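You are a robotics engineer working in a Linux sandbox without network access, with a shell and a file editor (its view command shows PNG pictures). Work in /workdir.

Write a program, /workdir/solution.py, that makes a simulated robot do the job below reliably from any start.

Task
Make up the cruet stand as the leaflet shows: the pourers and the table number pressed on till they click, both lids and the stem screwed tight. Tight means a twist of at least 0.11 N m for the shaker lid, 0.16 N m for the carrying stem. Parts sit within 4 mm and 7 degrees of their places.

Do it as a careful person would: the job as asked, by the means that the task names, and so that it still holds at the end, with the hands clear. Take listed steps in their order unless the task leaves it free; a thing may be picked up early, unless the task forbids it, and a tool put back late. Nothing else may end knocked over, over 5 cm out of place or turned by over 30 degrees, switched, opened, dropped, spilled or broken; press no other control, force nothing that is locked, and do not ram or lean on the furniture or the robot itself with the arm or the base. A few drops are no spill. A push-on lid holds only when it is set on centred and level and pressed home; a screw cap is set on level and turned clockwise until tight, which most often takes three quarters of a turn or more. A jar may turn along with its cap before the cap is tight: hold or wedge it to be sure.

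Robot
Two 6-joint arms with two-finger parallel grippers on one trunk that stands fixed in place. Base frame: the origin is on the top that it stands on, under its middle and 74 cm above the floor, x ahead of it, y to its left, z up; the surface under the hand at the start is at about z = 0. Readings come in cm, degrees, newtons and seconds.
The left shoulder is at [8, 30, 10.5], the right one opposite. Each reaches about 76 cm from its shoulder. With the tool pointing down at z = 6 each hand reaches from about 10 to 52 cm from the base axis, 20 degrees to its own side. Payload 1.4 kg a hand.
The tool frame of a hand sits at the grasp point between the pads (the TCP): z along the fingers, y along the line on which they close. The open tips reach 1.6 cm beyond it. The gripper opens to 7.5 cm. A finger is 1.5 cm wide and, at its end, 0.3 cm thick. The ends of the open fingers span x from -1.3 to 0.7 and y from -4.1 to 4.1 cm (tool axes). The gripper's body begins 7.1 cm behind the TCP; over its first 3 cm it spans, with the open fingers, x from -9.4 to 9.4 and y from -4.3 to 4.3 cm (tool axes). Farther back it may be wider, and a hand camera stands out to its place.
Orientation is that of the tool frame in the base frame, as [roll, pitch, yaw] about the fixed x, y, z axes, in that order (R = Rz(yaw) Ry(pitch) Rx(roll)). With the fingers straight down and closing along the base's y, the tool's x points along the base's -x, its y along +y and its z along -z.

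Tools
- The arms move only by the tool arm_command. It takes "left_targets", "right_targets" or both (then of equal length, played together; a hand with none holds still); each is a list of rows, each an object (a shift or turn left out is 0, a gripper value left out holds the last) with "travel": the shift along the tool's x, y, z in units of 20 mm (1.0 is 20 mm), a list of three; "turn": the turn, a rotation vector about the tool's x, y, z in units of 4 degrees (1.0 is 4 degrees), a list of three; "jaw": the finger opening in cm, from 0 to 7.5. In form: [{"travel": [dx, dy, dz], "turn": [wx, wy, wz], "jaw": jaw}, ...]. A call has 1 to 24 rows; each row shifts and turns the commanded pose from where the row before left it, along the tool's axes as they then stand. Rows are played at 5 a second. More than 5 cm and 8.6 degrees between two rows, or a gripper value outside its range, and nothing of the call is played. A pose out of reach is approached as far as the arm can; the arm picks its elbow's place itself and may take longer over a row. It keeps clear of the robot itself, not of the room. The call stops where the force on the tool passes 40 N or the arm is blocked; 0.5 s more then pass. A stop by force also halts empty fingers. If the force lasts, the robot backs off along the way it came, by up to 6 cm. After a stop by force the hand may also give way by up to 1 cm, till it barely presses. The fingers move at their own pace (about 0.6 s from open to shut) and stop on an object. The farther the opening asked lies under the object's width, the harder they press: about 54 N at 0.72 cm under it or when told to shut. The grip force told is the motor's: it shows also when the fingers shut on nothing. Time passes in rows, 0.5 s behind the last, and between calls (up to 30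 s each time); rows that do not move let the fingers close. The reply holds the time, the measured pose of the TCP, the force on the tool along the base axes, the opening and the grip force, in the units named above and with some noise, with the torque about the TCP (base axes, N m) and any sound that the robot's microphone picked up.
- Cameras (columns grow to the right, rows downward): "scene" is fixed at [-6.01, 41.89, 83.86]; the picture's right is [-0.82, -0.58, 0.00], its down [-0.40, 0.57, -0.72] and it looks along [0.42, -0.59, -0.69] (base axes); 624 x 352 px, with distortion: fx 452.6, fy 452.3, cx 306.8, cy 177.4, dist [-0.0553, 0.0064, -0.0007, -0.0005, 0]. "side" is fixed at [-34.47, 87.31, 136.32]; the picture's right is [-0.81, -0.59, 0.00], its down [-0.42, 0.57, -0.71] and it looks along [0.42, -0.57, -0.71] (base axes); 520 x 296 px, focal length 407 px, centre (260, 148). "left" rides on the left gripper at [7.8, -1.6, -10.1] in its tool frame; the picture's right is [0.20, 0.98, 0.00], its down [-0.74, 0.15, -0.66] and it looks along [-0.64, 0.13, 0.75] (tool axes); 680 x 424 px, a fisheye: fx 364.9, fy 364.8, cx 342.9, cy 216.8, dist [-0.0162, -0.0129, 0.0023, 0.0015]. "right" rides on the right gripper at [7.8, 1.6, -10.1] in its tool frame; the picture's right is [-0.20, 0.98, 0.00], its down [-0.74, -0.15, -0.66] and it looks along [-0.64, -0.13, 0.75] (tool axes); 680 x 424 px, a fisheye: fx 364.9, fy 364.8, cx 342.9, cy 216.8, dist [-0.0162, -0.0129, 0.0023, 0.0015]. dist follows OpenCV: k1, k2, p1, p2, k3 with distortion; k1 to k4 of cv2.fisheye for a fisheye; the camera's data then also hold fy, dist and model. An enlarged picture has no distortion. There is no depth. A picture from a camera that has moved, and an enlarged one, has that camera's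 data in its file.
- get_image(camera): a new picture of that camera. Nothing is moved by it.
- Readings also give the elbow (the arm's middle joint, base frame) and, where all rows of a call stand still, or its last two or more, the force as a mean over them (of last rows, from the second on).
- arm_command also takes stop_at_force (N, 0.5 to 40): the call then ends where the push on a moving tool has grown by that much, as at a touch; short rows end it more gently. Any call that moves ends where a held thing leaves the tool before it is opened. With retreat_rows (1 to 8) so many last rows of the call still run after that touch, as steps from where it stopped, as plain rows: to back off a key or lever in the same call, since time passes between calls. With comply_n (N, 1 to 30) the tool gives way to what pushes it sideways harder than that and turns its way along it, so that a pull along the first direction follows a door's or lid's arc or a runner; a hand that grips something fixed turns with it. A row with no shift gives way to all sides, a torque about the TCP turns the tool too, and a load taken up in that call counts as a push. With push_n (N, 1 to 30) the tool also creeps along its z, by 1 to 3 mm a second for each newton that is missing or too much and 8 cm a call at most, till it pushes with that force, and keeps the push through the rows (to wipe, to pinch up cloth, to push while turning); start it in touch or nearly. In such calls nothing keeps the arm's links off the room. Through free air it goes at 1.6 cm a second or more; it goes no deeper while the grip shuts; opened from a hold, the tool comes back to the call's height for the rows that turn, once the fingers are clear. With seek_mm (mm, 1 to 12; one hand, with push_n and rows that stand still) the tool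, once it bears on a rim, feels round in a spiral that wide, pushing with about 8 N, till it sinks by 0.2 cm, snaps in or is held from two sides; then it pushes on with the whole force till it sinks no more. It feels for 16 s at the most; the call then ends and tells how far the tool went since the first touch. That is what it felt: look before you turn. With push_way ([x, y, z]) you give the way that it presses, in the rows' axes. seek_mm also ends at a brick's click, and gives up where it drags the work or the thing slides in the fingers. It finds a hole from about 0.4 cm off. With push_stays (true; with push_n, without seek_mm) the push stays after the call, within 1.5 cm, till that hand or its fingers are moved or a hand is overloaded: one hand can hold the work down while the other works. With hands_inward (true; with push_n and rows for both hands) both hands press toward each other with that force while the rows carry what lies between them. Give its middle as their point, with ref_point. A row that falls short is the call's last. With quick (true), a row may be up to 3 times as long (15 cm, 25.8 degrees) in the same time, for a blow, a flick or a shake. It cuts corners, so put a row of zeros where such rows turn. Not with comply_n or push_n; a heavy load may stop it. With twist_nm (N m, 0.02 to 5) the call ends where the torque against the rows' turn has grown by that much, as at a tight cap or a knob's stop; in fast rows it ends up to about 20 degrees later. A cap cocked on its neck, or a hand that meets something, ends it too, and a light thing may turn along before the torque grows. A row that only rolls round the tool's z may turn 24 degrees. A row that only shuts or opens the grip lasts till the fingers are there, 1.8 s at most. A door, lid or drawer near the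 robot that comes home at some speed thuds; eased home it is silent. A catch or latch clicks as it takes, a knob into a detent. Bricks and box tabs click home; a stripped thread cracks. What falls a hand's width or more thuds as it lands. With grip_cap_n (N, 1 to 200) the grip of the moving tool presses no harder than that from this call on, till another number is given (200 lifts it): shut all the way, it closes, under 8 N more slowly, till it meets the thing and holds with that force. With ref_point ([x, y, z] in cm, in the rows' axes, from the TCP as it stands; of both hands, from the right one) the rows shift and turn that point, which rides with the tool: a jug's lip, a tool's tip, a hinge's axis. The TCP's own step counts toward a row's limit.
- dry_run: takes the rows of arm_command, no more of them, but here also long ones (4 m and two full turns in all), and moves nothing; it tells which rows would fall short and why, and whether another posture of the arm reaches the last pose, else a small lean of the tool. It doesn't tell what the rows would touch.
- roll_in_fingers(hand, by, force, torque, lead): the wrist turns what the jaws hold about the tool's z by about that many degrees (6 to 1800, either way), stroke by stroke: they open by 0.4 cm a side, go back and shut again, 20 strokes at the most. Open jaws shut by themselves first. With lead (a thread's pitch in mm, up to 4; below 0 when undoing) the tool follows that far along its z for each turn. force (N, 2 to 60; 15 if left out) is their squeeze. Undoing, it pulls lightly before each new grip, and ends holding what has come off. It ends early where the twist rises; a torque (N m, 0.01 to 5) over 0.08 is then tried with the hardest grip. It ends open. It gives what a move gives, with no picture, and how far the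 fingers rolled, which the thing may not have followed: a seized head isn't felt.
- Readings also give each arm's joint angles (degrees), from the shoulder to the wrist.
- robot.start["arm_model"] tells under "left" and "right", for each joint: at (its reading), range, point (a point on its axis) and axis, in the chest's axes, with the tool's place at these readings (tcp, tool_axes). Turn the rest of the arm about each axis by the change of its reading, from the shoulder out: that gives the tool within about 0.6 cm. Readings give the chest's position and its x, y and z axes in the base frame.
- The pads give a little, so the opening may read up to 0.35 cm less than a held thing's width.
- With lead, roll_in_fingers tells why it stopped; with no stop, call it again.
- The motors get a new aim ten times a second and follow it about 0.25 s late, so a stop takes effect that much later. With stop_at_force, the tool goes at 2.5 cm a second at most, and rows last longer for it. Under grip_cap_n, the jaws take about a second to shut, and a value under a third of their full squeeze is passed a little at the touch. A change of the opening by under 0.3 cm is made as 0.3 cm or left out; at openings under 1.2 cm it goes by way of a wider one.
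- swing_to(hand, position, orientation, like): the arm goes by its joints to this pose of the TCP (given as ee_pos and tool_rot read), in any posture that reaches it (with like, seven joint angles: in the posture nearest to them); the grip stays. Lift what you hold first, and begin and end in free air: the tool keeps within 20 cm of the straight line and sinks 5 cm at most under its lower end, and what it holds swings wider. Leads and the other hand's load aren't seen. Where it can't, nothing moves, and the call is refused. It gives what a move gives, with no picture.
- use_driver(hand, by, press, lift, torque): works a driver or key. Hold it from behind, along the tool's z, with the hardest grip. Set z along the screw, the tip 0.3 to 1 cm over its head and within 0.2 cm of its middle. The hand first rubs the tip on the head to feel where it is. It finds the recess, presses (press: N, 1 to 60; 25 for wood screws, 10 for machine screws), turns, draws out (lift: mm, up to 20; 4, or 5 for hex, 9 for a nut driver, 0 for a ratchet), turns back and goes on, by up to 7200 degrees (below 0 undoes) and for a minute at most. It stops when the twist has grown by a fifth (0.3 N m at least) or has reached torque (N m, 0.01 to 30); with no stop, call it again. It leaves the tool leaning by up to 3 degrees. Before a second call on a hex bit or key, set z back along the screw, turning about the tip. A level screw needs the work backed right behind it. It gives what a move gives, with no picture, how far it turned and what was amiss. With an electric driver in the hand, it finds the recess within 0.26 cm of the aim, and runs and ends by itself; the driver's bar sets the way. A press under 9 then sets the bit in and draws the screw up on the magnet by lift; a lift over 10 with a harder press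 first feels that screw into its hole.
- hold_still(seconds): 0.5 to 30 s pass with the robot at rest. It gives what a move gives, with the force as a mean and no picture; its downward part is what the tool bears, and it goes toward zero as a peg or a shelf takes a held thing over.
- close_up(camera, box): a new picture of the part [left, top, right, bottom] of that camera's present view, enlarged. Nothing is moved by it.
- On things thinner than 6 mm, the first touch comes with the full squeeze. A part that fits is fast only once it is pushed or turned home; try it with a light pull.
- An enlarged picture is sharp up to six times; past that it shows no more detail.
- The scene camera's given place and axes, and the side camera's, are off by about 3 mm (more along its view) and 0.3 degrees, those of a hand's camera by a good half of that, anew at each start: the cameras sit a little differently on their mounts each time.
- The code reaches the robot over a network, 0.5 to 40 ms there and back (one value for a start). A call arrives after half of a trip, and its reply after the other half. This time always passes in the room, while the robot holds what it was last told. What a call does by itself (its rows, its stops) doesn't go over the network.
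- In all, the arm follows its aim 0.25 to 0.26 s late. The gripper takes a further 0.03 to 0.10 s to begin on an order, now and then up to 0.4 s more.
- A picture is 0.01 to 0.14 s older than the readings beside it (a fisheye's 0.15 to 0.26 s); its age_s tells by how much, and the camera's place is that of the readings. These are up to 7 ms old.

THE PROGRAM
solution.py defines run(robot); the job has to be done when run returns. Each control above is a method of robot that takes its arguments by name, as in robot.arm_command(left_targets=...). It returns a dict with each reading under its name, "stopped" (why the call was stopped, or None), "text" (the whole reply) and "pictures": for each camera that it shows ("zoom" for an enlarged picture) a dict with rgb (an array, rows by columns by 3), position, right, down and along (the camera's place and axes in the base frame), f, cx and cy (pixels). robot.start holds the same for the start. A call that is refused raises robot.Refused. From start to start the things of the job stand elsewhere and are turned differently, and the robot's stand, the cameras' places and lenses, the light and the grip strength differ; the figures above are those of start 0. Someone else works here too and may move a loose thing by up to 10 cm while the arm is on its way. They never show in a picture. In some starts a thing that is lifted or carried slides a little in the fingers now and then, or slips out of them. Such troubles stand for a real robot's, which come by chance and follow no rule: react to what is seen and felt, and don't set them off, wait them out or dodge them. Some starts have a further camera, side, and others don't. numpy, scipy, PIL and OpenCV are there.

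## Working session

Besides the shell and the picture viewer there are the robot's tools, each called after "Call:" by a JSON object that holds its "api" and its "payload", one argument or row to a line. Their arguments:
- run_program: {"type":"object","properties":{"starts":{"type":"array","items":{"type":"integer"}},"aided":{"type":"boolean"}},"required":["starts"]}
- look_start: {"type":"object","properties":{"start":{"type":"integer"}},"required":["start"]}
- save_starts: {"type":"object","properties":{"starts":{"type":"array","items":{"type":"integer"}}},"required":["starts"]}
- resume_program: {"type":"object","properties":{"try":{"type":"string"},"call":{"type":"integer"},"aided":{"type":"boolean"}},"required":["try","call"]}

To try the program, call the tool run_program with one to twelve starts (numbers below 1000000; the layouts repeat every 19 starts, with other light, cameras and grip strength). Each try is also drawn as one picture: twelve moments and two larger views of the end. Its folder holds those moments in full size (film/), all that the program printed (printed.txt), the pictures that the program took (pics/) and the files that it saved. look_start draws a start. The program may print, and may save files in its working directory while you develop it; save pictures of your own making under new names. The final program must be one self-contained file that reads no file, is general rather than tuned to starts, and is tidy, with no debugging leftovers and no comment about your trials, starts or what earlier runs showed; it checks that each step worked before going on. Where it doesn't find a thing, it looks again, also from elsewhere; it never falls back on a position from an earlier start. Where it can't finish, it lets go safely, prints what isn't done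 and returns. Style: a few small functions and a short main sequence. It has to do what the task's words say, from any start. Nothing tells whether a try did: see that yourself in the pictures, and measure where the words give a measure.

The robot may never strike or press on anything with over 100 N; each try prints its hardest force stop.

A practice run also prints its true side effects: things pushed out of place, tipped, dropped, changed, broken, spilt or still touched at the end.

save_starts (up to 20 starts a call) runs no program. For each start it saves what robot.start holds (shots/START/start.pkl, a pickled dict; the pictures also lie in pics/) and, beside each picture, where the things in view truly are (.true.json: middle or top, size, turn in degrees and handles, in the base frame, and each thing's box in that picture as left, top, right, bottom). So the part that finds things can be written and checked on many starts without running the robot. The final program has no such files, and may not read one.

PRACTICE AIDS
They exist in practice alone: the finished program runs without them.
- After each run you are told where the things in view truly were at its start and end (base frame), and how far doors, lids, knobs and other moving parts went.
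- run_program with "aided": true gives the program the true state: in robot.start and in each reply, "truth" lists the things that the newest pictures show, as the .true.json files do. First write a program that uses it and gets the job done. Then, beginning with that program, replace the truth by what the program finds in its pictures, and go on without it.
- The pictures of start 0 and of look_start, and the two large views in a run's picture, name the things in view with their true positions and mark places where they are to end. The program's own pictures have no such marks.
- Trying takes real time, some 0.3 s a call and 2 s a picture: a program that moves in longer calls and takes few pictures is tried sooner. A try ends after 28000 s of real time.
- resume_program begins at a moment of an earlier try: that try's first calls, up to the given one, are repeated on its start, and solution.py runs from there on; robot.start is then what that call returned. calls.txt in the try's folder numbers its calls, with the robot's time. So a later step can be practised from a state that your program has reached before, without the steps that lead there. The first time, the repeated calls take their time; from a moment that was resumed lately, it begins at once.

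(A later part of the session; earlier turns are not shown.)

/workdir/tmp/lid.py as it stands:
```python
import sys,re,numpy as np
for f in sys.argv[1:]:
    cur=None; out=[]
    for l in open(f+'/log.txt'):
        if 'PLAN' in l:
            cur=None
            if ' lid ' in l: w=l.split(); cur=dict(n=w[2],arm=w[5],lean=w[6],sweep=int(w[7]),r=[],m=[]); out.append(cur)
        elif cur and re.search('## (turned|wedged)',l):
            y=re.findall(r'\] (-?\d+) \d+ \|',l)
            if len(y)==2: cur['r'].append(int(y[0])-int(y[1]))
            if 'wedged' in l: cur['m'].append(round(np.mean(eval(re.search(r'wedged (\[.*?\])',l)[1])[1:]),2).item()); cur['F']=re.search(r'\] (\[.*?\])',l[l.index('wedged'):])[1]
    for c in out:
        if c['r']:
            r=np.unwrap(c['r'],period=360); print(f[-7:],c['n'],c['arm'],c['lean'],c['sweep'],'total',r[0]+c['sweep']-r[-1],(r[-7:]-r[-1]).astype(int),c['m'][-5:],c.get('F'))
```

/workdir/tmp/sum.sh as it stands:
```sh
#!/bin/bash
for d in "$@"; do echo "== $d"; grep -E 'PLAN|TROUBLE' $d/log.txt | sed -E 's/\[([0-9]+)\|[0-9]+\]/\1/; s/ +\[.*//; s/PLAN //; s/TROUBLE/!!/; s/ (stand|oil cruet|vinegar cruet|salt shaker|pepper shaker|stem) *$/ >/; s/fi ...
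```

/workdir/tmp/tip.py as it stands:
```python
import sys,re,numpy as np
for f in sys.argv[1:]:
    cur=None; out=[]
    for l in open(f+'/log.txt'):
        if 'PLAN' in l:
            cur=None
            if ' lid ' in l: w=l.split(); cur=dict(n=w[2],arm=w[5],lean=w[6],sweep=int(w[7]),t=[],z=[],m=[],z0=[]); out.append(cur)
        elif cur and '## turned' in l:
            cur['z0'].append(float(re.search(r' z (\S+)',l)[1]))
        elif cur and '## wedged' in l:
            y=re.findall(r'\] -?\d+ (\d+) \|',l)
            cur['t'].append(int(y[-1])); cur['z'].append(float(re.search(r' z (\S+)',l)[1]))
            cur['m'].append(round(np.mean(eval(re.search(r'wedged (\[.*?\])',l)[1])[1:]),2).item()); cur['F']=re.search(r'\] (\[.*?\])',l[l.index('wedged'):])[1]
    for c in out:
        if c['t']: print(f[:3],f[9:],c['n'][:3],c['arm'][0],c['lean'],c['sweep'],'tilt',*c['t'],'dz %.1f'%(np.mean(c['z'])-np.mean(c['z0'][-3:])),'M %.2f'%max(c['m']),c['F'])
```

Call:
{"api": "run_program", "payload": {
  "starts": [147,149,152,153,154,155,156,157,158,159],
  "aided": true
}}

```text
start 147: the program ran to its end; ended at 2178 s after 1265 calls; force stops 0; side effects: none; picture: runs/027_start147/film.png
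truly, at the start (base frame, cm): cruet stand base middle [33.0, -7.5, 1.3], turned -90.0 degrees; small oil cruet middle [40.0, 26.7, 5.7], turned -91.0 degrees; small vinegar cruet middle [44.7, -15.3, 5.3], turned -7.0 degrees; glazed salt shaker middle [34.5, -25.9, 3.4], turned -35.0 degrees; glazed pepper shaker middle [32.5, -36.0, 3.4], turned -90.0 degrees; toothpick holder middle [20.9, 21.6, 3.7], turned -91.0 degrees; cruet pourer middle [30.0, 26.9, 3.3], turned -91.0 degrees; cruet pourer middle [44.7, 3.6, 1.3], turned 139.0 degrees; shaker lid middle [23.5, -28.0, 1.4], turned -90.0 degrees; shaker lid middle [23.5, -36.0, 1.4], turned -90.0 degrees; carrying stem middle [42.0, -41.0, 7.6], turned -90.0 degrees; table number middle [45.7, -25.4, 1.3], turned -106.0 degrees; cruet tray middle [30.9, 21.9, 0.9], turned -91.0 degrees; cruet tray middle [33.0, -35.0, 1.1], turned -90.0 degrees; leaflet middle [59.9, -6.0, 13.3], turned -90.0 degrees
truly, at the end (base frame, cm): cruet stand base middle [33.0, -7.5, 1.3], turned -90.0 degrees; small oil cruet middle [35.9, -1.4, 6.2], turned -133.0 degrees; small vinegar cruet middle [36.1, -13.8, 6.2], turned -7.0 degrees; glazed salt shaker middle [29.4, -1.3, 3.9], turned -18.0 degrees; glazed pepper shaker middle [29.1, -13.6, 3.9], turned -96.0 degrees; toothpick holder middle [29.1, -7.5, 4.2], turned -145.0 degrees; cruet pourer middle [35.9, -1.4, 13.0], turned -112.0 degrees; cruet pourer middle [36.1, -13.8, 13.0], turned -129.0 degrees; shaker lid middle [29.4, -1.3, 6.9], turned 76.0 degrees; shaker lid middle [29.1, -13.6, 6.9], turned 96.0 degrees; carrying stem middle [36.0, -7.5, 8.6], turned -27.0 degrees; table number middle [36.0, -7.5, 17.1], turned 91.0 degrees; cruet tray middle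 [33.0, -35.0, 1.1], turned -90.0 degrees; cruet tray middle [30.9, 21.9, 0.9], turned -91.0 degrees
truly, parts that move: salad spinner lid turns from 0 (shut) to 105 (open) degrees: -0 at the start, -0 to -0 on the way, -0 at the end; salad spinner basket turns from 0 (shut) to 360 (open) degrees: -0 at the start, -0 to -0 on the way, -0 at the end

start 149: the program ran to its end; ended at 1580 s after 980 calls; force stops 0; side effects: none; picture: runs/027_start149/film.png
truly, at the start (base frame, cm): cruet stand base middle [38.0, -2.5, 1.3], turned -90.0 degrees; small oil cruet middle [46.4, 30.2, 5.7], turned -92.0 degrees; small vinegar cruet middle [47.3, 18.2, 5.7], turned -73.0 degrees; glazed salt shaker middle [37.1, -18.2, 3.4], turned 168.0 degrees; glazed pepper shaker middle [34.8, -30.6, 3.4], turned -84.0 degrees; toothpick holder middle [27.2, 25.4, 3.7], turned -92.0 degrees; cruet pourer middle [36.4, 30.6, 3.3], turned -92.0 degrees; cruet pourer middle [50.4, 4.5, 1.3], turned -5.0 degrees; shaker lid middle [25.0, -23.6, 1.4], turned -84.0 degrees; shaker lid middle [25.9, -31.5, 1.4], turned -84.0 degrees; carrying stem middle [44.8, -34.5, 7.6], turned -84.0 degrees; table number middle [49.6, -8.1, 0.9], turned -18.0 degrees; cruet tray middle [37.2, 25.5, 0.9], turned -92.0 degrees; cruet tray middle [35.2, -29.5, 1.1], turned -84.0 degrees; leaflet middle [64.5, -2.5, 13.3], turned -90.0 degrees; spray arm tray middle [30.0, 40.5, -24.4], turned -90.0 degrees
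truly, at the end (base frame, cm): cruet stand base middle [38.1, -2.5, 1.3], turned -90.0 degrees; small oil cruet middle [41.1, 3.6, 6.2], turned -120.0 degrees; small vinegar cruet middle [41.2, -8.7, 6.2], turned -65.0 degrees; glazed salt shaker middle [34.4, 3.7, 3.9], turned 89.0 degrees; glazed pepper shaker middle [34.2, -8.6, 3.9], turned -136.0 degrees; toothpick holder middle [34.1, -2.6, 4.2], turned -120.0 degrees; cruet pourer middle [41.1, 3.6, 13.0], turned -134.0 degrees; cruet pourer middle [41.2, -8.7, 13.0], turned -104.0 degrees; shaker lid middle [34.4, 3.7, 6.9], turned 36.0 degrees; shaker lid middle [34.2, -8.6, 6.9], turned 74.0 degrees; carrying stem middle [41.1, -2.5, 8.6], turned -27.0 degrees; table number middle [41.1, -2.5, 17.1], turned 90.0 degrees; cruet tray middle [35.2, -29.5, 1.1], turned -84.0 degrees; cruet tray middle [37.1, 24.9, 0.9], turned -92.0 degrees; salad spinner lid middle [34.5, -80.5, 25.5], turned to -0.0 degrees (shut 0.0, open 105.0); salad spinner basket middle [35.0, -80.5, 16.9], turned to -0.0 degrees (shut 0.0, open 360.0)
truly, parts that move: salad spinner lid turns from 0 (shut) to 105 (open) degrees: -0 at the start, -0 to -0 on the way, -0 at the end; salad spinner basket turns from 0 (shut) to 360 (open) degrees: -0 at the start, -0 to -0 on the way, -0 at the end

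start 152: the program ran to its end; ended at 1722 s after 1070 calls; force stops 0; side effects: none; picture: runs/027_start152/film.png
truly, at the start (base frame, cm): cruet stand base middle [38.0, -22.5, 1.3], turned -90.0 degrees; small oil cruet middle [46.3, 10.1, 5.7], turned -88.0 degrees; small vinegar cruet middle [46.7, -0.9, 5.7], turned -88.0 degrees; glazed salt shaker middle [37.0, -40.7, 3.4], turned -134.0 degrees; glazed pepper shaker middle [37.5, -51.0, 3.4], turned -90.0 degrees; toothpick holder middle [27.5, 4.0, 3.7], turned -88.0 degrees; cruet pourer middle [36.3, 9.8, 3.3], turned -88.0 degrees; cruet pourer middle [46.2, -7.2, 1.7], turned 49.0 degrees; shaker lid middle [28.5, -43.0, 1.4], turned -90.0 degrees; shaker lid middle [28.5, -51.0, 1.4], turned -90.0 degrees; carrying stem middle [47.0, -56.0, 7.6], turned -90.0 degrees; table number middle [43.3, -43.3, 1.3], turned 104.0 degrees; cruet tray middle [38.0, -50.0, 1.1], turned -90.0 degrees; cruet tray middle [37.5, 4.8, 0.9], turned -88.0 degrees
truly, at the end (base frame, cm): cruet stand base middle [38.0, -22.5, 1.3], turned -90.0 degrees; small oil cruet middle [40.9, -16.3, 6.2], turned -99.0 degrees; small vinegar cruet middle [41.0, -28.8, 6.2], turned -76.0 degrees; glazed salt shaker middle [34.3, -16.3, 3.9], turned -178.0 degrees; glazed pepper shaker middle [34.3, -28.6, 3.9], turned -115.0 degrees; toothpick holder middle [34.1, -22.5, 4.2], turned -126.0 degrees; cruet pourer middle [40.9, -16.3, 13.0], turned -124.0 degrees; cruet pourer middle [41.0, -28.8, 13.0], turned -132.0 degrees; shaker lid middle [34.3, -16.3, 6.9], turned 141.0 degrees; shaker lid middle [34.3, -28.6, 6.9], turned 68.0 degrees; carrying stem middle [41.0, -22.5, 8.6], turned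 -28.0 degrees; table number middle [41.0, -22.5, 17.1], turned 90.0 degrees; cruet tray middle [38.0, -50.1, 1.1], turned -90.0 degrees; cruet tray middle [37.5, 4.8, 0.9], turned -88.0 degrees; leaflet middle [64.5, -22.5, 13.3], turned -90.0 degrees

start 153: the program ran to its end; ended at 1502 s after 950 calls; force stops 0; side effects: none; picture: runs/027_start153/film.png
truly, at the start (base frame, cm): cruet stand base middle [38.0, -22.5, 1.3], turned -90.0 degrees; small oil cruet middle [45.8, 9.7, 5.7], turned -90.0 degrees; small vinegar cruet middle [47.9, -1.0, 5.7], turned -116.0 degrees; glazed salt shaker middle [37.9, -41.7, 3.4], turned 52.0 degrees; glazed pepper shaker middle [36.6, -53.7, 3.4], turned -92.0 degrees; toothpick holder middle [26.9, 4.1, 3.7], turned -90.0 degrees; cruet pourer middle [35.8, 9.6, 3.3], turned -90.0 degrees; cruet pourer middle [49.3, -16.7, 1.3], turned -6.0 degrees; shaker lid middle [27.9, -45.4, 1.4], turned -92.0 degrees; shaker lid middle [27.6, -53.4, 1.4], turned -92.0 degrees; carrying stem middle [45.9, -59.1, 7.6], turned -92.0 degrees; table number middle [49.4, -25.4, 0.9], turned -137.0 degrees; cruet tray middle [37.2, -52.7, 1.1], turned -92.0 degrees; cruet tray middle [36.9, 4.6, 0.9], turned -90.0 degrees; spray arm tray middle [30.0, 20.5, -24.4], turned -90.0 degrees; burger press plunger middle [6.0, -97.0, 30.2], slid to -0.0 (shut 0.0, open 8.5)
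truly, at the end (base frame, cm): cruet stand base middle [38.0, -22.5, 1.3], turned -90.0 degrees; small oil cruet middle [40.9, -16.3, 6.2], turned -97.0 degrees; small vinegar cruet middle [41.1, -28.7, 6.2], turned -100.0 degrees; glazed salt shaker middle [34.3, -16.2, 3.9], turned 53.0 degrees; glazed pepper shaker middle [34.2, -28.6, 3.9], turned 96.0 degrees; toothpick holder middle [34.1, -22.5, 4.2], turned -126.0 degrees; cruet pourer middle [40.9, -16.3, 13.0], turned -158.0 degrees; cruet pourer middle [41.1, -28.7, 13.0], turned -95.0 degrees; shaker lid middle [34.3, -16.2, 6.9], turned 100.0 degrees; shaker lid middle [34.2, -28.6, 6.9], turned -36.0 degrees; carrying stem middle [41.0, -22.5, 8.6], turned -29.0 degrees; table number middle [41.0, -22.5, 17.1], turned 90.0 degrees; cruet tray middle [37.1, -52.7, 1.1], turned -92.0 degrees; cruet tray middle [37.0, 4.6, 0.9], turned -90.0 degrees; leaflet middle [64.7, -22.7, 13.3], turned -89.0 degrees
truly, parts that move: burger press plunger slides from 0 (shut) to 85 (open) mm: -0 at the start, -0 to -0 on the way, -0 at the end; salad spinner basket turns from 0 (shut) to 360 (open) degrees: -0 at the start, -0 to -0 on the way, -0 at the end

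start 154: the program ran to its end; ended at 1610 s after 989 calls; force stops 0; side effects: none; picture: runs/027_start154/film.png
truly, at the start (base frame, cm): cruet stand base middle [38.0, -22.5, 1.3], turned -90.0 degrees; small oil cruet middle [45.8, 9.8, 5.7], turned -86.0 degrees; small vinegar cruet middle [46.5, -1.2, 5.7], turned -86.0 degrees; glazed salt shaker middle [37.6, -41.4, 3.4], turned -42.0 degrees; glazed pepper shaker middle [36.3, -53.5, 3.4], turned -91.0 degrees; toothpick holder middle [27.2, 3.0, 3.7], turned -86.0 degrees; cruet pourer middle [35.8, 9.1, 3.3], turned -86.0 degrees; cruet pourer middle [36.6, -1.9, 3.3], turned -86.0 degrees; shaker lid middle [27.4, -45.4, 1.4], turned -91.0 degrees; shaker lid middle [27.3, -53.4, 1.4], turned -91.0 degrees; carrying stem middle [45.8, -58.6, 7.6], turned -91.0 degrees; table number middle [50.6, -16.7, 0.9], turned 6.0 degrees; leaflet middle [64.5, -22.5, 13.3], turned -90.0 degrees; cruet tray middle [36.9, -52.5, 1.1], turned -91.0 degrees; cruet tray middle [37.2, 4.2, 0.9], turned -86.0 degrees
truly, at the end (base frame, cm): cruet stand base middle [38.0, -22.5, 1.3], turned -90.0 degrees; small oil cruet middle [41.1, -16.3, 6.2], turned -88.0 degrees; small vinegar cruet middle [41.0, -28.6, 6.2], turned -47.0 degrees; glazed salt shaker middle [34.4, -16.3, 3.9], turned -109.0 degrees; glazed pepper shaker middle [34.2, -28.6, 3.9], turned -123.0 degrees; toothpick holder middle [34.0, -22.5, 4.2], turned -129.0 degrees; cruet pourer middle [41.1, -16.3, 13.0], turned 175.0 degrees; cruet pourer middle [41.0, -28.6, 13.0], turned -131.0 degrees; shaker lid middle [34.4, -16.3, 6.9], turned 85.0 degrees; shaker lid middle [34.2, -28.6, 6.9], turned 71.0 degrees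; carrying stem middle [41.0, -22.5, 8.6], turned -20.0 degrees; table number middle [51.7, -15.4, 0.9], turned 119.0 degrees; cruet tray middle [36.9, -52.5, 1.1], turned -91.0 degrees; cruet tray middle [37.2, 4.1, 0.9], turned -86.0 degrees; leaflet middle [64.5, -22.5, 13.3], turned -90.0 degrees
Not done: the table number (no way to take the table number)

start 155: the program ran to its end; ended at 1645 s after 1022 calls; force stops 0; side effects: none; picture: runs/027_start155/film.png
truly, at the start (base frame, cm): cruet stand base middle [38.0, -2.5, 1.3], turned -90.0 degrees; small oil cruet middle [46.2, 31.2, 5.7], turned -92.0 degrees; small vinegar cruet middle [50.3, 7.5, 5.3], turned 96.0 degrees; glazed salt shaker middle [39.9, -22.1, 3.4], turned 176.0 degrees; glazed pepper shaker middle [35.7, -32.8, 3.4], turned -89.0 degrees; toothpick holder middle [27.0, 26.4, 3.7], turned -92.0 degrees; cruet pourer middle [36.2, 31.6, 3.3], turned -92.0 degrees; cruet pourer middle [50.1, 1.2, 1.3], turned -167.0 degrees; shaker lid middle [26.6, -24.9, 1.4], turned -89.0 degrees; shaker lid middle [26.7, -32.9, 1.4], turned -89.0 degrees; carrying stem middle [45.3, -37.7, 7.6], turned -89.0 degrees; table number middle [47.0, -21.4, 1.3], turned -23.0 degrees; cruet tray middle [37.0, 26.5, 0.9], turned -92.0 degrees; cruet tray middle [36.2, -31.8, 1.1], turned -89.0 degrees; leaflet middle [65.3, -3.3, 13.3], turned -91.0 degrees
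truly, at the end (base frame, cm): cruet stand base middle [38.1, -2.6, 1.3], turned -89.0 degrees; small oil cruet middle [41.1, 3.6, 6.2], turned -135.0 degrees; small vinegar cruet middle [41.3, -8.6, 6.2], turned 90.0 degrees; glazed salt shaker middle [34.4, 3.6, 3.9], turned 88.0 degrees; glazed pepper shaker middle [34.4, -8.7, 3.9], turned -144.0 degrees; toothpick holder middle [34.2, -2.7, 4.2], turned -128.0 degrees; cruet pourer middle [41.1, 3.6, 13.0], turned -134.0 degrees; cruet pourer middle [41.3, -8.6, 13.0], turned 136.0 degrees; shaker lid middle [34.4, 3.6, 6.9], turned 78.0 degrees; shaker lid middle [34.4, -8.7, 6.9], turned 59.0 degrees; carrying stem middle [41.1, -2.5, 8.6], turned -32.0 degrees; table number middle [41.1, -2.5, 17.1], turned 92.0 degrees; cruet tray middle [36.8, -31.4, 1.1], turned -88.0 degrees; cruet tray middle [37.0, 26.5, 0.9], turned -92.0 degrees; salad spinner lid middle [34.5, -80.5, 25.5], turned to -0.0 degrees (shut 0.0, open 105.0); salad spinner basket middle [35.0, -80.5, 16.9], turned to -0.0 degrees (shut 0.0, open 360.0)
truly, parts that move: burger press plunger slides from 0 (shut) to 85 (open) mm: -0 at the start, -0 to -0 on the way, -0 at the end; salad spinner lid turns from 0 (shut) to 105 (open) degrees: -0 at the start, -0 to -0 on the way, -0 at the end; salad spinner basket turns from 0 (shut) to 360 (open) degrees: -0 at the start, -0 to -0 on the way, -0 at the end

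start 156: the program ran to its end; ended at 1649 s after 1056 calls; force stops 0; side effects: none; picture: runs/027_start156/film.png
truly, at the start (base frame, cm): cruet stand base middle [38.0, -22.5, 1.3], turned -90.0 degrees; small oil cruet middle [47.0, 10.0, 5.7], turned -90.0 degrees; small vinegar cruet middle [49.1, -3.2, 5.7], turned 61.0 degrees; glazed salt shaker middle [39.2, -41.1, 3.4], turned -118.0 degrees; glazed pepper shaker middle [36.2, -52.2, 3.4], turned -90.0 degrees; toothpick holder middle [28.0, 4.5, 3.7], turned -90.0 degrees; cruet pourer middle [37.0, 10.0, 3.3], turned -90.0 degrees; cruet pourer middle [37.0, -1.0, 3.3], turned -90.0 degrees; shaker lid middle [27.3, -44.2, 1.4], turned -90.0 degrees; shaker lid middle [27.2, -52.2, 1.4], turned -90.0 degrees; carrying stem middle [45.7, -57.3, 7.6], turned -90.0 degrees; table number middle [51.4, -30.4, 0.9], turned 117.0 degrees; cruet tray middle [36.8, -51.2, 1.1], turned -90.0 degrees; cruet tray middle [38.0, 5.0, 0.9], turned -90.0 degrees; burger press plunger middle [6.0, -97.0, 30.2], slid to -0.0 (shut 0.0, open 8.5); salad spinner basket middle [35.0, -100.5, 16.9], turned to -0.0 degrees (shut 0.0, open 360.0)
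truly, at the end (base frame, cm): cruet stand base middle [38.0, -22.5, 1.3], turned -90.0 degrees; small oil cruet middle [40.9, -16.3, 6.2], turned -96.0 degrees; small vinegar cruet middle [41.0, -28.8, 6.2], turned 96.0 degrees; glazed salt shaker middle [34.2, -16.2, 3.9], turned 165.0 degrees; glazed pepper shaker middle [34.2, -28.6, 3.9], turned -115.0 degrees; toothpick holder middle [34.1, -22.5, 4.2], turned -119.0 degrees; cruet pourer middle [41.0, -28.8, 13.0], turned -111.0 degrees; cruet pourer middle [40.9, -16.3, 13.0], turned -121.0 degrees; shaker lid middle [34.2, -16.2, 6.9], turned 64.0 degrees; shaker lid middle [34.2, -28.6, 6.9], turned 34.0 degrees; carrying stem middle [41.0, -22.4, 8.6], turned -23.0 degrees; table number middle [41.0, -22.4, 17.1], turned 90.0 degrees; cruet tray middle [37.0, -51.3, 1.1], turned -90.0 degrees; cruet tray middle [38.1, 4.8, 0.9], turned -90.0 degrees; leaflet middle [65.2, -23.5, 13.3], turned -90.0 degrees
truly, parts that move: burger press plunger slides from 0 (shut) to 85 (open) mm: -0 at the start, -0 to -0 on the way, -0 at the end; salad spinner basket turns from 0 (shut) to 360 (open) degrees: -0 at the start, -0 to -0 on the way, -0 at the end

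start 157: the program ran to its end; ended at 3414 s after 1563 calls; force stops 0; side effects: none; picture: runs/027_start157/film.png
truly, at the start (base frame, cm): cruet stand base middle [38.0, -22.5, 1.3], turned -90.0 degrees; small oil cruet middle [46.2, 9.1, 5.7], turned -92.0 degrees; small vinegar cruet middle [45.9, -1.9, 5.7], turned -92.0 degrees; glazed salt shaker middle [37.0, -43.9, 3.4], turned -92.0 degrees; glazed pepper shaker middle [36.7, -51.9, 3.4], turned -92.0 degrees; toothpick holder middle [27.1, 4.2, 3.7], turned -92.0 degrees; cruet pourer middle [36.2, 9.4, 3.3], turned -92.0 degrees; cruet pourer middle [46.0, -7.6, 1.7], turned 162.0 degrees; shaker lid middle [28.0, -43.6, 1.4], turned -92.0 degrees; shaker lid middle [27.8, -51.6, 1.4], turned -92.0 degrees; carrying stem middle [46.1, -57.2, 7.6], turned -92.0 degrees; table number middle [46.4, -41.2, 1.4], turned 139.0 degrees; cruet tray middle [37.3, -50.9, 1.1], turned -92.0 degrees; cruet tray middle [37.1, 4.4, 0.9], turned -92.0 degrees; burger press plunger middle [6.0, -97.0, 30.2], slid to -0.0 (shut 0.0, open 8.5); salad spinner basket middle [35.0, -100.5, 16.9], turned to -0.0 degrees (shut 0.0, open 360.0)
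truly, at the end (base frame, cm): cruet stand base middle [38.1, -22.5, 1.3], turned -90.0 degrees; small oil cruet middle [37.6, -13.4, 4.0], turned -14.0 degrees; small vinegar cruet middle [41.2, -28.8, 6.2], turned -119.0 degrees; glazed salt shaker middle [34.2, -16.4, 3.9], turned 150.0 degrees; glazed pepper shaker middle [34.2, -28.6, 3.9], turned -99.0 degrees; toothpick holder middle [14.2, -25.9, 1.6], turned 30.0 degrees; cruet pourer middle [36.9, 10.1, 3.3], turned -93.0 degrees; cruet pourer middle [41.2, -28.8, 13.0], turned -100.0 degrees; shaker lid middle [34.2, -16.4, 6.9], turned 3.0 degrees; shaker lid middle [34.2, -28.6, 6.9], turned 110.0 degrees; carrying stem middle [41.1, -22.5, 8.6], turned -29.0 degrees; table number middle [41.1, -22.5, 17.1], turned 90.0 degrees; cruet tray middle [37.3, -50.9, 1.1], turned -92.0 degrees; cruet tray middle [37.6, 5.1, 0.9], turned -93.0 degrees; leaflet middle [64.5, -22.5, 13.3], turned -90.0 degrees
truly, parts that move: burger press plunger slides from 0 (shut) to 85 (open) mm: -0 at the start, -0 to -0 on the way, -0 at the end; salad spinner basket turns from 0 (shut) to 360 (open) degrees: -0 at the start, -0 to -0 on the way, -0 at the end
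Not done: the oil cruet (the oil cruet is not where it was)
Not done: the first pourer (the oil cruet is not on the stand)
Not done: the toothpick holder (no free way for the left arm)

start 158: the program ran to its end; ended at 1331 s after 842 calls; force stops 0; side effects: none; picture: runs/027_start158/film.png
truly, at the start (base frame, cm): cruet stand base middle [38.0, -22.5, 1.3], turned -90.0 degrees; small oil cruet middle [47.0, 10.0, 5.7], turned -90.0 degrees; small vinegar cruet middle [47.0, -1.0, 5.7], turned -90.0 degrees; glazed salt shaker middle [37.5, -43.0, 3.4], turned -90.0 degrees; glazed pepper shaker middle [37.5, -51.0, 3.4], turned -90.0 degrees; toothpick holder middle [28.0, 4.5, 3.7], turned -90.0 degrees; cruet pourer middle [37.0, 10.0, 3.3], turned -90.0 degrees; cruet pourer middle [37.0, -1.0, 3.3], turned -90.0 degrees; shaker lid middle [28.5, -43.0, 1.4], turned -90.0 degrees; shaker lid middle [28.5, -51.0, 1.4], turned -90.0 degrees; carrying stem middle [47.0, -56.0, 7.6], turned -90.0 degrees; table number middle [49.0, -41.0, 1.3], turned -166.0 degrees; cruet tray middle [38.0, -50.0, 1.1], turned -90.0 degrees; cruet tray middle [38.0, 5.0, 0.9], turned -90.0 degrees; salad spinner basket middle [35.0, -100.5, 16.9], turned to -0.0 degrees (shut 0.0, open 360.0); salad spinner middle [35.9, -100.5, 18.7], turned -90.0 degrees
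truly, at the end (base frame, cm): cruet stand base middle [38.0, -22.5, 1.3], turned -90.0 degrees; small oil cruet middle [41.0, -16.4, 6.2], turned -95.0 degrees; small vinegar cruet middle [41.0, -28.7, 6.2], turned -119.0 degrees; glazed salt shaker middle [34.3, -16.3, 3.9], turned -161.0 degrees; glazed pepper shaker middle [34.2, -28.6, 3.9], turned -173.0 degrees; toothpick holder middle [34.1, -22.5, 4.2], turned -134.0 degrees; cruet pourer middle [41.0, -28.7, 13.0], turned -148.0 degrees; cruet pourer middle [41.0, -16.4, 13.0], turned -108.0 degrees; shaker lid middle [34.3, -16.3, 6.9], turned 55.0 degrees; shaker lid middle [34.2, -28.6, 6.9], turned -5.0 degrees; carrying stem middle [41.0, -22.5, 8.6], turned -16.0 degrees; table number middle [41.0, -22.5, 17.1], turned 91.0 degrees; cruet tray middle [38.1, -50.0, 1.1], turned -90.0 degrees; cruet tray middle [38.1, 4.9, 0.9], turned -90.0 degrees; leaflet middle [64.5, -22.5, 13.3], turned -90.0 degrees
truly, parts that move: salad spinner basket turns from 0 (shut) to 360 (open) degrees: -0 at the start, -0 to -0 on the way, -0 at the end

start 159: the program ran to its end; ended at 1966 s after 1253 calls; force stops 0; side effects: none; picture: runs/027_start159/film.png
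truly, at the start (base frame, cm): cruet stand base middle [38.0, -2.5, 1.3], turned -90.0 degrees; small oil cruet middle [46.2, 29.7, 5.7], turned -91.0 degrees; small vinegar cruet middle [46.3, 16.0, 5.7], turned -101.0 degrees; glazed salt shaker middle [37.5, -23.0, 3.4], turned -90.0 degrees; glazed pepper shaker middle [37.5, -31.0, 3.4], turned -90.0 degrees; toothpick holder middle [27.1, 24.6, 3.7], turned -91.0 degrees; cruet pourer middle [36.2, 29.9, 3.3], turned -91.0 degrees; cruet pourer middle [49.9, -5.8, 1.3], turned -143.0 degrees; shaker lid middle [28.5, -23.0, 1.4], turned -90.0 degrees; shaker lid middle [28.5, -31.0, 1.4], turned -90.0 degrees; carrying stem middle [47.0, -36.0, 7.6], turned -90.0 degrees; table number middle [48.8, -21.9, 1.3], turned 160.0 degrees; cruet tray middle [38.0, -30.0, 1.1], turned -90.0 degrees; cruet tray middle [37.1, 24.9, 0.9], turned -91.0 degrees; leaflet middle [64.9, 0.8, 13.3], turned -89.0 degrees
truly, at the end (base frame, cm): cruet stand base middle [38.0, -2.5, 1.3], turned -90.0 degrees; small oil cruet middle [41.1, 3.6, 6.2], turned -108.0 degrees; small vinegar cruet middle [41.2, -8.7, 6.2], turned -69.0 degrees; glazed salt shaker middle [34.3, 3.6, 3.9], turned -54.0 degrees; glazed pepper shaker middle [34.1, -8.6, 3.9], turned -120.0 degrees; toothpick holder middle [34.1, -2.6, 4.2], turned -136.0 degrees; cruet pourer middle [41.1, 3.6, 13.0], turned -116.0 degrees; cruet pourer middle [41.2, -8.7, 13.0], turned -136.0 degrees; shaker lid middle [27.8, -12.3, 1.0], turned 105.0 degrees; shaker lid middle [34.1, -8.6, 6.9], turned 55.0 degrees; carrying stem middle [41.0, -2.5, 8.6], turned -18.0 degrees; table number middle [41.0, -2.5, 17.1], turned 90.0 degrees; cruet tray middle [38.0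, -30.0, 1.1], turned -90.0 degrees; cruet tray middle [37.1, 24.9, 0.9], turned -91.0 degrees; salad spinner lid middle [34.5, -80.5, 25.5], turned to -0.0 degrees (shut 0.0, open 105.0); salad spinner basket middle [35.0, -80.5, 16.9], turned to -0.0 degrees (shut 0.0, open 360.0)
truly, parts that move: salad spinner lid turns from 0 (shut) to 105 (open) degrees: -0 at the start, -0 to -0 on the way, -0 at the end; salad spinner basket turns from 0 (shut) to 360 (open) degrees: -0 at the start, -0 to -0 on the way, -0 at the end
Not done: the first lid (the first lid did not go into its place)
```

```bash
cd /workdir; cp dev/final_v8.py solution.py; cp -r src dev/src_v10; cd runs; ../tmp/sum.sh 027_*; grep -H DROP 027_*/log.txt | cut -c1-150
```

```text
== 027_start147
; 24 2pourer 13.4 l110 0; 55 number 34.4 r-60 0; 79 stem 4.3 r35 120 >; 230 oil 2.3 l40>; 271 vinegar 3.4 r35>; 314 1pourer 3.7 l25>; 363 2pourer 8.6 r-45>; 396 salt 2.6 r40>; 412 !! salt missing; 432 salt 16.6 r-90 0; 482 salt 6.7 l-35>; 488 !! salt has moved; 536 salt 3.4 r-25>; 546 !! salt missing++; 675 salt 3.6 r40>; 680 !! salt missing; 726 salt 10.1 r-40>; 785 pepper 2.6 r40>; 833 1lid 16.6 r-5 60 >; 972 2lid 15.4 r-5 45 >; 1148 holder 5.6 r45>; 1209 number 11.5 r75>
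== 027_start149
; 49 2pourer 11.1 l-60 0; 64 !! 2pourer missing; 92 number 18.5 r-85 0; 115 stem 4.5 r45 120 >; 257 oil 1.9 l40>; 306 vinegar 5.6 r50>; 350 1pourer 2.8 l30>; 363 !! 1pourer missing; 392 1pourer 3.3 l30>; 437 2pourer 10.2 r75>; 483 salt 2.8 l45>; 525 pepper 2.4 r-20>; 563 1lid 18.7 r-5 45 >; 729 2lid 14.4 r-5 60 >; 867 holder 5.6 r50>; 929 number 9.6 l75>
== 027_start152
; 35 2pourer 21.3 l90 0; 69 number 21.4 r110 0; 92 stem 4.5 r45 120 >; 237 oil 2.2 l45>; 289 vinegar 4.8 r50>; 337 1pourer 2.8 r25>; 388 2pourer 8.4 r-45>; 443 salt 2.6 r40>; 493 pepper 2.9 r40>; 546 1lid 15.8 r-10 60 >; 559 !! 1lid missing; 569 1lid 17.3 r-10 45 >; 725 2lid 20.4 r-5 30 >; 955 holder 5.2 r45>; 1002 number 11.4 r75>
== 027_start153
; 24 2pourer 12.0 r-65 0; 55 number 20.7 r-85 0; 77 stem 4.5 r40 120 >; 228 oil 2.2 l45>; 269 vinegar 4.4 r50>; 311 1pourer 2.8 r25>; 365 2pourer 8.3 r75>; 406 salt 2.7 r40>; 418 !! salt missing; 429 salt 2.6 r-20>; 441 !! salt missing; 453 salt 3.5 r40>; 494 pepper 2.9 r40>; 537 1lid 15.6 r-10 45 >; 692 2lid 14.8 r35 75 >; 826 holder 4.8 r45>; 885 number 11.5 r75>
== 027_start154
; 25 stem 4.4 r35 120 >; 167 oil 3.5 l45>; 212 vinegar 4.6 r30>; 252 1pourer 2.6 r25>; 282 !! 1pourer missing; 312 !! no way to take 1pourer; 318 1pourer 9.0 r65>; 358 2pourer 2.2 r20>; 405 salt 2.5 r45>; 456 pepper 3.1 r45>; 499 1lid 15.5 r-10 60 >; 631 2lid 20.0 r-5 30 >; 871 holder 5.0 r45>; 919 number 21.8 r95>; 935 !! number missing; 943 !! no way to take number+++++++
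== 027_start155
; 31 2pourer 23.8 r130 0; 63 stem 4.4 r40 120 >; 197 oil 2.0 l40>; 246 vinegar 5.1 r45>; 293 1pourer 3.0 l30>; 336 2pourer 7.4 l70>; 384 salt 2.5 r40>; 427 pepper 2.3 r-20>; 467 1lid 19.2 l35 105 >; 485 !! 1lid missing; 497 1lid 29.2 r-5 30 >; 731 2lid 15.3 r-5 45 >; 898 holder 5.1 l45>; 952 number 19.9 r85>; 991 number 3.4 r40>
== 027_start156
; 24 number 22.7 r130 0; 46 stem 4.4 r35 120 >; 193 oil 3.2 l50>; 242 vinegar 4.6 r45>; 293 1pourer 2.4 r25>; 343 2pourer 2.6 r25>; 358 !! 2pourer missing; 387 2pourer 3.3 r25>; 448 salt 2.7 r40>; 491 pepper 3.1 r40>; 530 1lid 16.1 r-10 45 >; 698 2lid 21.8 r-10 30 >; 933 holder 5.7 r45>; 989 number 12.0 r75>
== 027_start157
; 32 stem 4.3 r35 120 >; 172 oil 2.3 l45>; 239 !! oil missing; 295 oil 12.6 l-40 0; 300 !! oil missing; 350 oil 61.9 l-45 0; 355 !! oil missing; 404 oil 134.3 r-45 0; 421 !! oil missing; 471 oil 46.7 l-40 0; 476 !! oil has moved; 526 oil 103.7 l-35 0; 531 !! oil missing; 581 oil 14.8 r95 0; 594 !! oil missing; 643 oil 95.8 l-50 0; 648 !! oil missing; 698 oil 16.8 r130 0; 704 !! oil missing; 726 vinegar 3.3 r-25>; 807 2pourer 13.8 l120 0; 862 2pourer 7.7 r65>; 917 salt 2.0 r20>; 982 pepper 3.1 r40>; 1038 1lid 11.7 r0 105 >; 1163 2lid 21.3 r-10 30 >; 1408 holder 5.0 r20>; 1427 !! holder missing; 1451 !! no free way for larm+++++++; 1468 number 133.2 r-110 0; 1501 number 12.1 l90>; 1503 !! no free way for larm; 1511 number 16.1 l95>
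== 027_start158
; 24 number 20.9 r-90 0; 46 stem 4.1 r30 135 >; 98 !! stem nogo; 214 oil 3.3 l45>; 262 vinegar 3.4 r-20>; 307 1pourer 2.2 r20>; 360 2pourer 2.4 r25>; 399 salt 2.7 r40>; 442 pepper 3.0 r-25>; 482 1lid 13.3 r40 75 >; 594 2lid 16.3 r35 75 >; 609 !! 2lid missing; 629 2lid 16.4 r35 75 >; 737 holder 5.2 r45>; 793 number 10.7 r75>
== 027_start159
; 24 2pourer 13.3 r115 0; 55 number 18.9 r115 0; 78 stem 4.5 r45 120 >; 92 !! stem missing; 112 stem 4.8 r35 105 >; 265 oil 2.1 l40>; 302 vinegar 4.7 r50>; 362 1pourer 3.0 l30>; 425 2pourer 9.0 l75>; 467 salt 2.6 r40>; 517 pepper 2.6 r40>; 558 1lid 20.8 r30 45 >; 563 !! 1lid missing; 583 1lid 29.5 r0 0; 601 !! 1lid missing; 621 1lid 11.6 l40 105 >; 687 !! 1lid nogo++++++; 974 2lid 14.8 r-5 45 >; 1151 holder 4.2 r45>; 1207 number 9.8 r80>
027_start147/log.txt:[0|0] DROPS ['salt shaker', 'table number']
027_start147/log.txt:[65|147] DROPPED table number [45.69, -25.45, 2.41] 4.26 None
027_start147/log.txt:[410|686] DROPPED salt shaker [29.53, -24.39, 16.03] 0.0 None
027_start149/log.txt:[0|0] DROPS ['first pourer', 'second pourer']
027_start149/log.txt:[62|162] DROPPED second pourer [30.06, -5.6, 9.56] 0.0 None
027_start149/log.txt:[361|660] DROPPED first pourer [36.43, 30.83, 6.4] 0.46 None
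027_start152/log.txt:[0|0] DROPS ['vinegar cruet', 'first lid']
027_start152/log.txt:[302|566] DROPPED vinegar cruet [46.46, -1.98, 5.67] 4.53 None
027_start152/log.txt:[557|925] DROPPED first lid [28.38, -42.93, 4.05] 0.0 None
027_start153/log.txt:[0|0] DROPS ['salt shaker', 'toothpick holder']
027_start153/log.txt:[439|735] DROPPED salt shaker [37.43, -49.04, 7.12] 2.77 None
027_start153/log.txt:[839|1340] DROPPED toothpick holder [27.25, 3.18, 6.55] 2.31 None
027_start154/log.txt:[0|0] DROPS ['first pourer', 'table number']
027_start154/log.txt:[280|525] DROPPED first pourer [40.79, -15.03, 16.84] 0.68 None
027_start154/log.txt:[933|1520] DROPPED table number [44.44, -18.65, 24.9] 0.0 None
027_start155/log.txt:[0|0] DROPS ['stem', 'first lid']
027_start155/log.txt:[73|201] DROPPED stem [45.21, -37.84, 13.68] 2.7 None
027_start155/log.txt:[483|832] DROPPED first lid [26.88, -22.1, 7.01] 0.0 None
027_start156/log.txt:[0|0] DROPS ['vinegar cruet', 'second pourer']
027_start156/log.txt:[257|471] DROPPED vinegar cruet [49.2, -3.57, 6.69] 4.46 None
027_start156/log.txt:[356|624] DROPPED second pourer [36.83, 9.33, 5.08] 0.43 None
027_start157/log.txt:[0|0] DROPS ['oil cruet', 'toothpick holder']
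027_start157/log.txt:[183|376] DROPPED oil cruet [45.84, 8.39, 9.04] 4.38 None
027_start157/log.txt:[1425|3159] DROPPED toothpick holder [34.79, -22.26, 15.5] 0.0 None
027_start158/log.txt:[0|0] DROPS ['salt shaker', 'second lid']
027_start158/log.txt:[410|694] DROPPED salt shaker [36.62, -43.15, 6.49] 3.69 None
027_start158/log.txt:[607|982] DROPPED second lid [33.77, -41.29, 10.83] 0.0 None
027_start159/log.txt:[0|0] DROPS ['stem', 'first lid']
027_start159/log.txt:[90|210] DROPPED stem [46.69, -22.45, 17.76] 0.0 None
027_start159/log.txt:[599|1000] DROPPED first lid [26.49, -9.9, 5.9] 0.0 None
```

```bash
cd /workdir/runs; python3 ../tmp/lid.py 027_* 2>&1 | cut -c1-200 | tail -30; python3 ../tmp/tip.py 027_* 2>&1 | cut -c1-200 | tail -30
```

```text
tart147 first right -5 60 total 542 [250 192 135  77  21   0   0] [0.08, 0.18, 0.18] [-4.6, 4.6, 25.7]
tart147 second right -5 45 total 541 [194 151 107  63  25   0   0] [0.05, 0.14, 0.21] [-4.5, -5.2, 25.5]
tart149 first right -5 45 total 543 [153 108  67  24   0   0   0] [0.04, 0.1, 0.15, 0.14] [-3.9, 1.3, 25.0]
tart149 second right -5 60 total 548 [255 196 138  79  23   1   0] [0.02, 0.13, 0.15] [-4.2, -7.2, 24.4]
tart152 first right -10 45 total 540 [191 148 104  60  17   0   0] [0.06, 0.18, 0.22] [-5.6, 6.2, 24.4]
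tart152 second right -5 30 total 541 [93 65 36 12  1  1  0] [0.04, 0.09, 0.15, 0.18, 0.2] [-2.9, -8.0, 25.3]
tart153 first right -10 45 total 541 [196 153 110  68  25  -1   0] [0.07, 0.15, 0.16] [-6.4, 4.0, 24.9]
tart153 second right 35 75 total 542 [177 105  34  -1   0  -1   0] [-0.02, 0.04, 0.13, 0.09, 0.12] [-2.8, -5.2, 26.6]
tart154 first right -10 60 total 541 [246 188 130  71  15  -1   0] [0.05, 0.17, 0.18] [-7.0, 5.7, 27.0]
tart154 second right -5 30 total 542 [63 33 13  0  0  0  0] [0.06, 0.1, 0.16, 0.18, 0.14] [-3.5, -5.3, 25.6]
tart155 first right -5 30 total 542 [51 25  5  0 -1  0  0] [0.08, 0.1, 0.17, 0.16, 0.12] [-4.6, 2.9, 25.4]
tart155 second right -5 45 total 542 [149 106  63  23   0   0   0] [-0.01, 0.09, 0.15, 0.12] [-3.7, -5.4, 26.9]
tart156 first right -10 45 total 541 [151 108  65  25   0   0   0] [0.03, 0.11, 0.25, 0.16] [-4.5, 5.1, 27.3]
tart156 second right -10 30 total 542 [79 51 25  5  0  0  0] [0.03, 0.1, 0.15, 0.17, 0.18] [-3.4, -7.9, 26.5]
tart157 first right 0 105 total 542 [437 337 235 132  34   0   0] [0.01, 0.15, 0.16] [-3.6, 7.2, 25.4]
tart157 second right -10 30 total 544 [91 62 35 10  1  1  0] [0.0, 0.08, 0.16, 0.18, 0.14] [-4.5, -7.0, 24.6]
tart158 first right 40 75 total 541 [322 249 176 103  35   0   0] [0.04, 0.16, 0.2] [-3.7, 3.4, 24.2]
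tart158 second right 35 75 total 542 [321 248 175 102  30   0   0] [0.04, 0.14, 0.15] [-6.1, -5.4, 23.4]
tart159 second right -5 45 total 542 [148 105  61  20   0   0   0] [0.04, 0.11, 0.19, 0.2] [-4.3, -8.1, 24.5]
027 147 fir r -5 60 tilt 1 1 0 dz -0.5 M 0.18 [-4.6, 4.6, 25.7]
027 147 sec r -5 45 tilt 0 0 0 dz -0.6 M 0.21 [-4.5, -5.2, 25.5]
027 149 fir r -5 45 tilt 0 0 0 0 dz -1.0 M 0.15 [-3.9, 1.3, 25.0]
027 149 sec r -5 60 tilt 0 2 2 dz -0.8 M 0.15 [-4.2, -7.2, 24.4]
027 152 fir r -10 45 tilt 1 0 1 dz -0.4 M 0.22 [-5.6, 6.2, 24.4]
027 152 sec r -5 30 tilt 0 1 0 1 1 1 dz -0.5 M 0.20 [-2.9, -8.0, 25.3]
027 153 fir r -10 45 tilt 0 1 0 dz -0.7 M 0.16 [-6.4, 4.0, 24.9]
027 153 sec r 35 75 tilt 0 0 0 0 0 dz -0.8 M 0.13 [-2.8, -5.2, 26.6]
027 154 fir r -10 60 tilt 0 1 1 dz -0.5 M 0.18 [-7.0, 5.7, 27.0]
027 154 sec r -5 30 tilt 0 0 0 0 0 0 1 dz -0.6 M 0.18 [-3.5, -5.3, 25.6]
027 155 fir r -5 30 tilt 0 0 0 0 0 0 0 dz -0.9 M 0.17 [-4.6, 2.9, 25.4]
027 155 sec r -5 45 tilt 0 1 2 1 dz -0.6 M 0.15 [-3.7, -5.4, 26.9]
027 156 fir r -10 45 tilt 0 0 0 0 dz -0.6 M 0.25 [-4.5, 5.1, 27.3]
027 156 sec r -10 30 tilt 1 1 0 1 1 1 dz -0.6 M 0.18 [-3.4, -7.9, 26.5]
027 157 fir r 0 105 tilt 0 1 1 dz -0.7 M 0.16 [-3.6, 7.2, 25.4]
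027 157 sec r -10 30 tilt 0 0 0 0 1 0 dz -0.9 M 0.18 [-4.5, -7.0, 24.6]
027 158 fir r 40 75 tilt 0 0 0 dz -0.8 M 0.20 [-3.7, 3.4, 24.2]
027 158 sec r 35 75 tilt 0 0 0 dz -0.6 M 0.15 [-6.1, -5.4, 23.4]
027 159 sec r -5 45 tilt 0 1 1 1 dz -0.8 M 0.20 [-4.3, -8.1, 24.5]
```

```bash
cd /workdir/runs; echo 157; awk -F'[][|]' '$2>=172 && $2<=296' 027_start157/log.txt | grep -v " look " | cut -c1-210; echo 153;  awk -F'[][|]' '$2>=404 && $2<=432' 027_start153/log.txt | grep -v " look " | cut -c1-210
```

```text
157
[172|361]   ## done [-0.1, 1.7, 0.0] [-0.02, -0.03, -0.01] z 17.34 4.52 [41.0, -22.5, 8.6] -29 0 | [38.0, -22.5, 1.3] -90 0 | [ 0.06  0.12 -0.  ] tilt 2/0
[172|361] PLAN oil cruet 2.3 left 45 0 stand [0. 0. 1.] [3.  6.2 0.9]
[177|367]   confirm oil cruet 0.2 [0.41 0.42] [-0.45  0.29 -0.07] tilt 1/0
[181|372]   hover oil cruet [-0.52  0.28 -0.08] tilt 0/0 miss [-0.19  0.04  0.22 -0.08  0.04 -0.12] sd [0.22 0.15 0.16 0.04 0.06 0.03]
[183|376]   gripped oil cruet 4.48 53.1 [-0.62  0.28 -0.08] tilt 0/0
[183|376] DROPPED oil cruet [45.84, 8.39, 9.04] 4.38 None
[184|380]   call l {} pos [45.84, 8.39, 9.04] F [1.0, -0.6, 1.1] M [-0.01, -0.01, -0.04] {'stopped': 'the held thing has left the tool'}
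[189|398]   helper right [-16.36 -13.85  22.56  71.51  33.01 -72.88] [ 0.14 -8.08 33.92] 0.0
[193|398]   confirm stand 0.2 [0.07 0.34 0.46] [-0.07  0.19 -0.04] tilt 1/0
[193|398]   confirm stand 1 [0.13 0.18 0.43] [-0.21  0.14 -0.03] tilt 1/0
[193|398]   confirm stand 1 [0.47 0.34 0.03] [-0.05  0.14 -0.04] tilt 1/0
[197|403]   confirm oil cruet 0.2 [0.32 0.   0.44] [ 0.01 -0.22  2.15] tilt 0/4
[197|403]   confirm oil cruet 1 [0.34 0.   0.28] [ 0.23 -0.76  1.96] tilt 6/4
[197|403]   confirm oil cruet 1 [0.25 0.21 0.09] [ 0.01  0.33 -1.1 ] tilt 5/4
[204|409]   confirm oil cruet 0.2 [0.28 0.26 0.47] [-0.2   0.27  2.49] tilt 1/3
[204|409]   confirm oil cruet 1 [0.38 0.04 0.42] [-0.08 -0.11  2.35] tilt 7/3
[204|409]   confirm oil cruet 1 [0.47 0.4  0.28] [-0.25  0.43  2.58] tilt 1/3
[204|409]   align oil cruet [-0.2   0.27  2.49] tilt 1/3 | [-0.12  0.29 -0.04] tilt 1/0 off [0.96 0.51 2.57] tilt 1.0 sd [0.41 0.21 1.65 0.03 0.04 0.03]
[208|415]   align oil cruet [-0.27  0.29  2.46] tilt 3/4 | [-0.12  0.3  -0.04] tilt 1/0 off [ 1.04 -0.42  2.54] tilt 3.1 sd [0.3  0.17 1.51 0.02 0.04 0.02]
[212|419]   align oil cruet [-0.26  0.33  2.48] tilt 3/4 | [-0.12  0.3  -0.05] tilt 1/0 off [ 1.05 -0.5   2.56] tilt 3.3 sd [0.26 0.15 1.43 0.02 0.03 0.02]
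[216|423]   align oil cruet [-0.27  0.4   2.51] tilt 3/4 | [-0.13  0.31 -0.05] tilt 1/0 off [ 1.06 -0.54  2.6 ] tilt 3.4 sd [0.23 0.14 1.32 0.02 0.03 0.02]
[218|429]   down oil cruet 3.74 [-0.69  0.26  1.58] tilt 10/15 [1.3, 0.9, 11.1]
[223|439]   down oil cruet 1.55 [-0.41  0.18  1.05] tilt 5/32 [3.3, -3.9, 7.6]
[228|451]   down oil cruet 2.24 [-0.28 -0.05  1.06] tilt 4/41 [2.0, -2.1, 7.4]
[233|461]   down oil cruet 0.77 [-0.12 -0.62  1.28] tilt 5/55 [0.1, 1.1, 4.5]
[239|465]   confirm oil cruet 0.2 [0.05 0.   0.02] [ 3.47 -0.22  2.93] tilt 5/68
[239|465]   confirm oil cruet 1 [0.03 0.01 0.01] [ 3.22 -0.43  2.95] tilt 5/68
[239|465]   confirm oil cruet 1 [0.   0.   0.04] [ 3.24 -0.46  2.96] tilt 5/68
[239|465] TROUBLE the oil cruet is not where it was
[249|477] located oil cruet 0.25/0.22 [ 0.44  1.93 -1.69] tilt 90/68 axis 135 -16.0
[258|493] located oil cruet 0.28/0.23 [ 0.89  2.   -1.69] tilt 90/68 axis 135 -16.0
[268|517] located oil cruet 0.29/0.22 [ 0.88  1.84 -1.69] tilt 90/68 axis 135 -16.0
[273|551] located oil cruet 0.28/0.16 [ 0.67  2.07 -1.69] tilt 90/68 axis 105 -16.0
[282|569] located oil cruet 0.28/0.20 [-0.07  1.93 -1.69] tilt 90/68 axis 120 -16.0
[292|592] located oil cruet 0.27/0.20 [-0.01  2.88 -1.69] tilt 90/68 axis 120 -16.0
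[295|592]   confirm oil cruet 0.2 [0.4  0.22 0.11] [-0.43  2.68 -0.92] tilt 83/68
[295|592]   confirm oil cruet 1 [0.39 0.18 0.04] [-0.    3.12 -1.43] tilt 82/68
[295|592]   confirm oil cruet 1 [0.19 0.22 0.27] [-0.38  2.71 -0.87] tilt 85/68
[295|592] PLAN oil cruet 12.6 left -40 0  [0. 0. 1.] [ 24. -14.   0.]
153
[406|690]   ## done [0.5, 1.3, -1.1] [0.03, -0.02, 0.0] z 14.93 4.22 [41.1, -28.8, 13.0] -95 0 | [41.1, -28.8, 6.2] -100 0 | [0.87 0.04 0.02] tilt 0/0
[406|690] PLAN salt shaker 2.7 right 40 0 stand [0. 0. 1.] [-3.8  6.2  0.9]
[411|696]   confirm salt shaker 0.2 [0.81 0.64 0.75] [ 0.69  0.05 -0.02] tilt 0/0
[418|703]   confirm salt shaker 0.2 [0. 0. 0.] [ 1.39  7.56 -0.02] tilt 0/0
[418|703]   confirm salt shaker 1 [0. 0. 0.] [ 1.39  7.56 -0.02] tilt 0/0
[418|703]   confirm salt shaker 1 [0. 0. 0.] [ 1.39  7.56 -0.03] tilt 0/0
[418|703] TROUBLE the salt shaker is not where it was
[421|703] located salt shaker 0.55/0.23 [ 1.05 -0.44  0.  ] tilt 0/0 yaw 0 56.0
[426|716] located salt shaker 0.77/0.00 [0.77 0.04 0.  ] tilt 0/0 yaw 0 56.0
[429|716]   confirm salt shaker 0.2 [0.83 0.64 0.7 ] [ 0.82 -0.01 -0.09] tilt 0/0
[429|716] PLAN salt shaker 2.6 right -20 0 stand [0. 0. 1.] [-3.8  6.2  0.9]
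```

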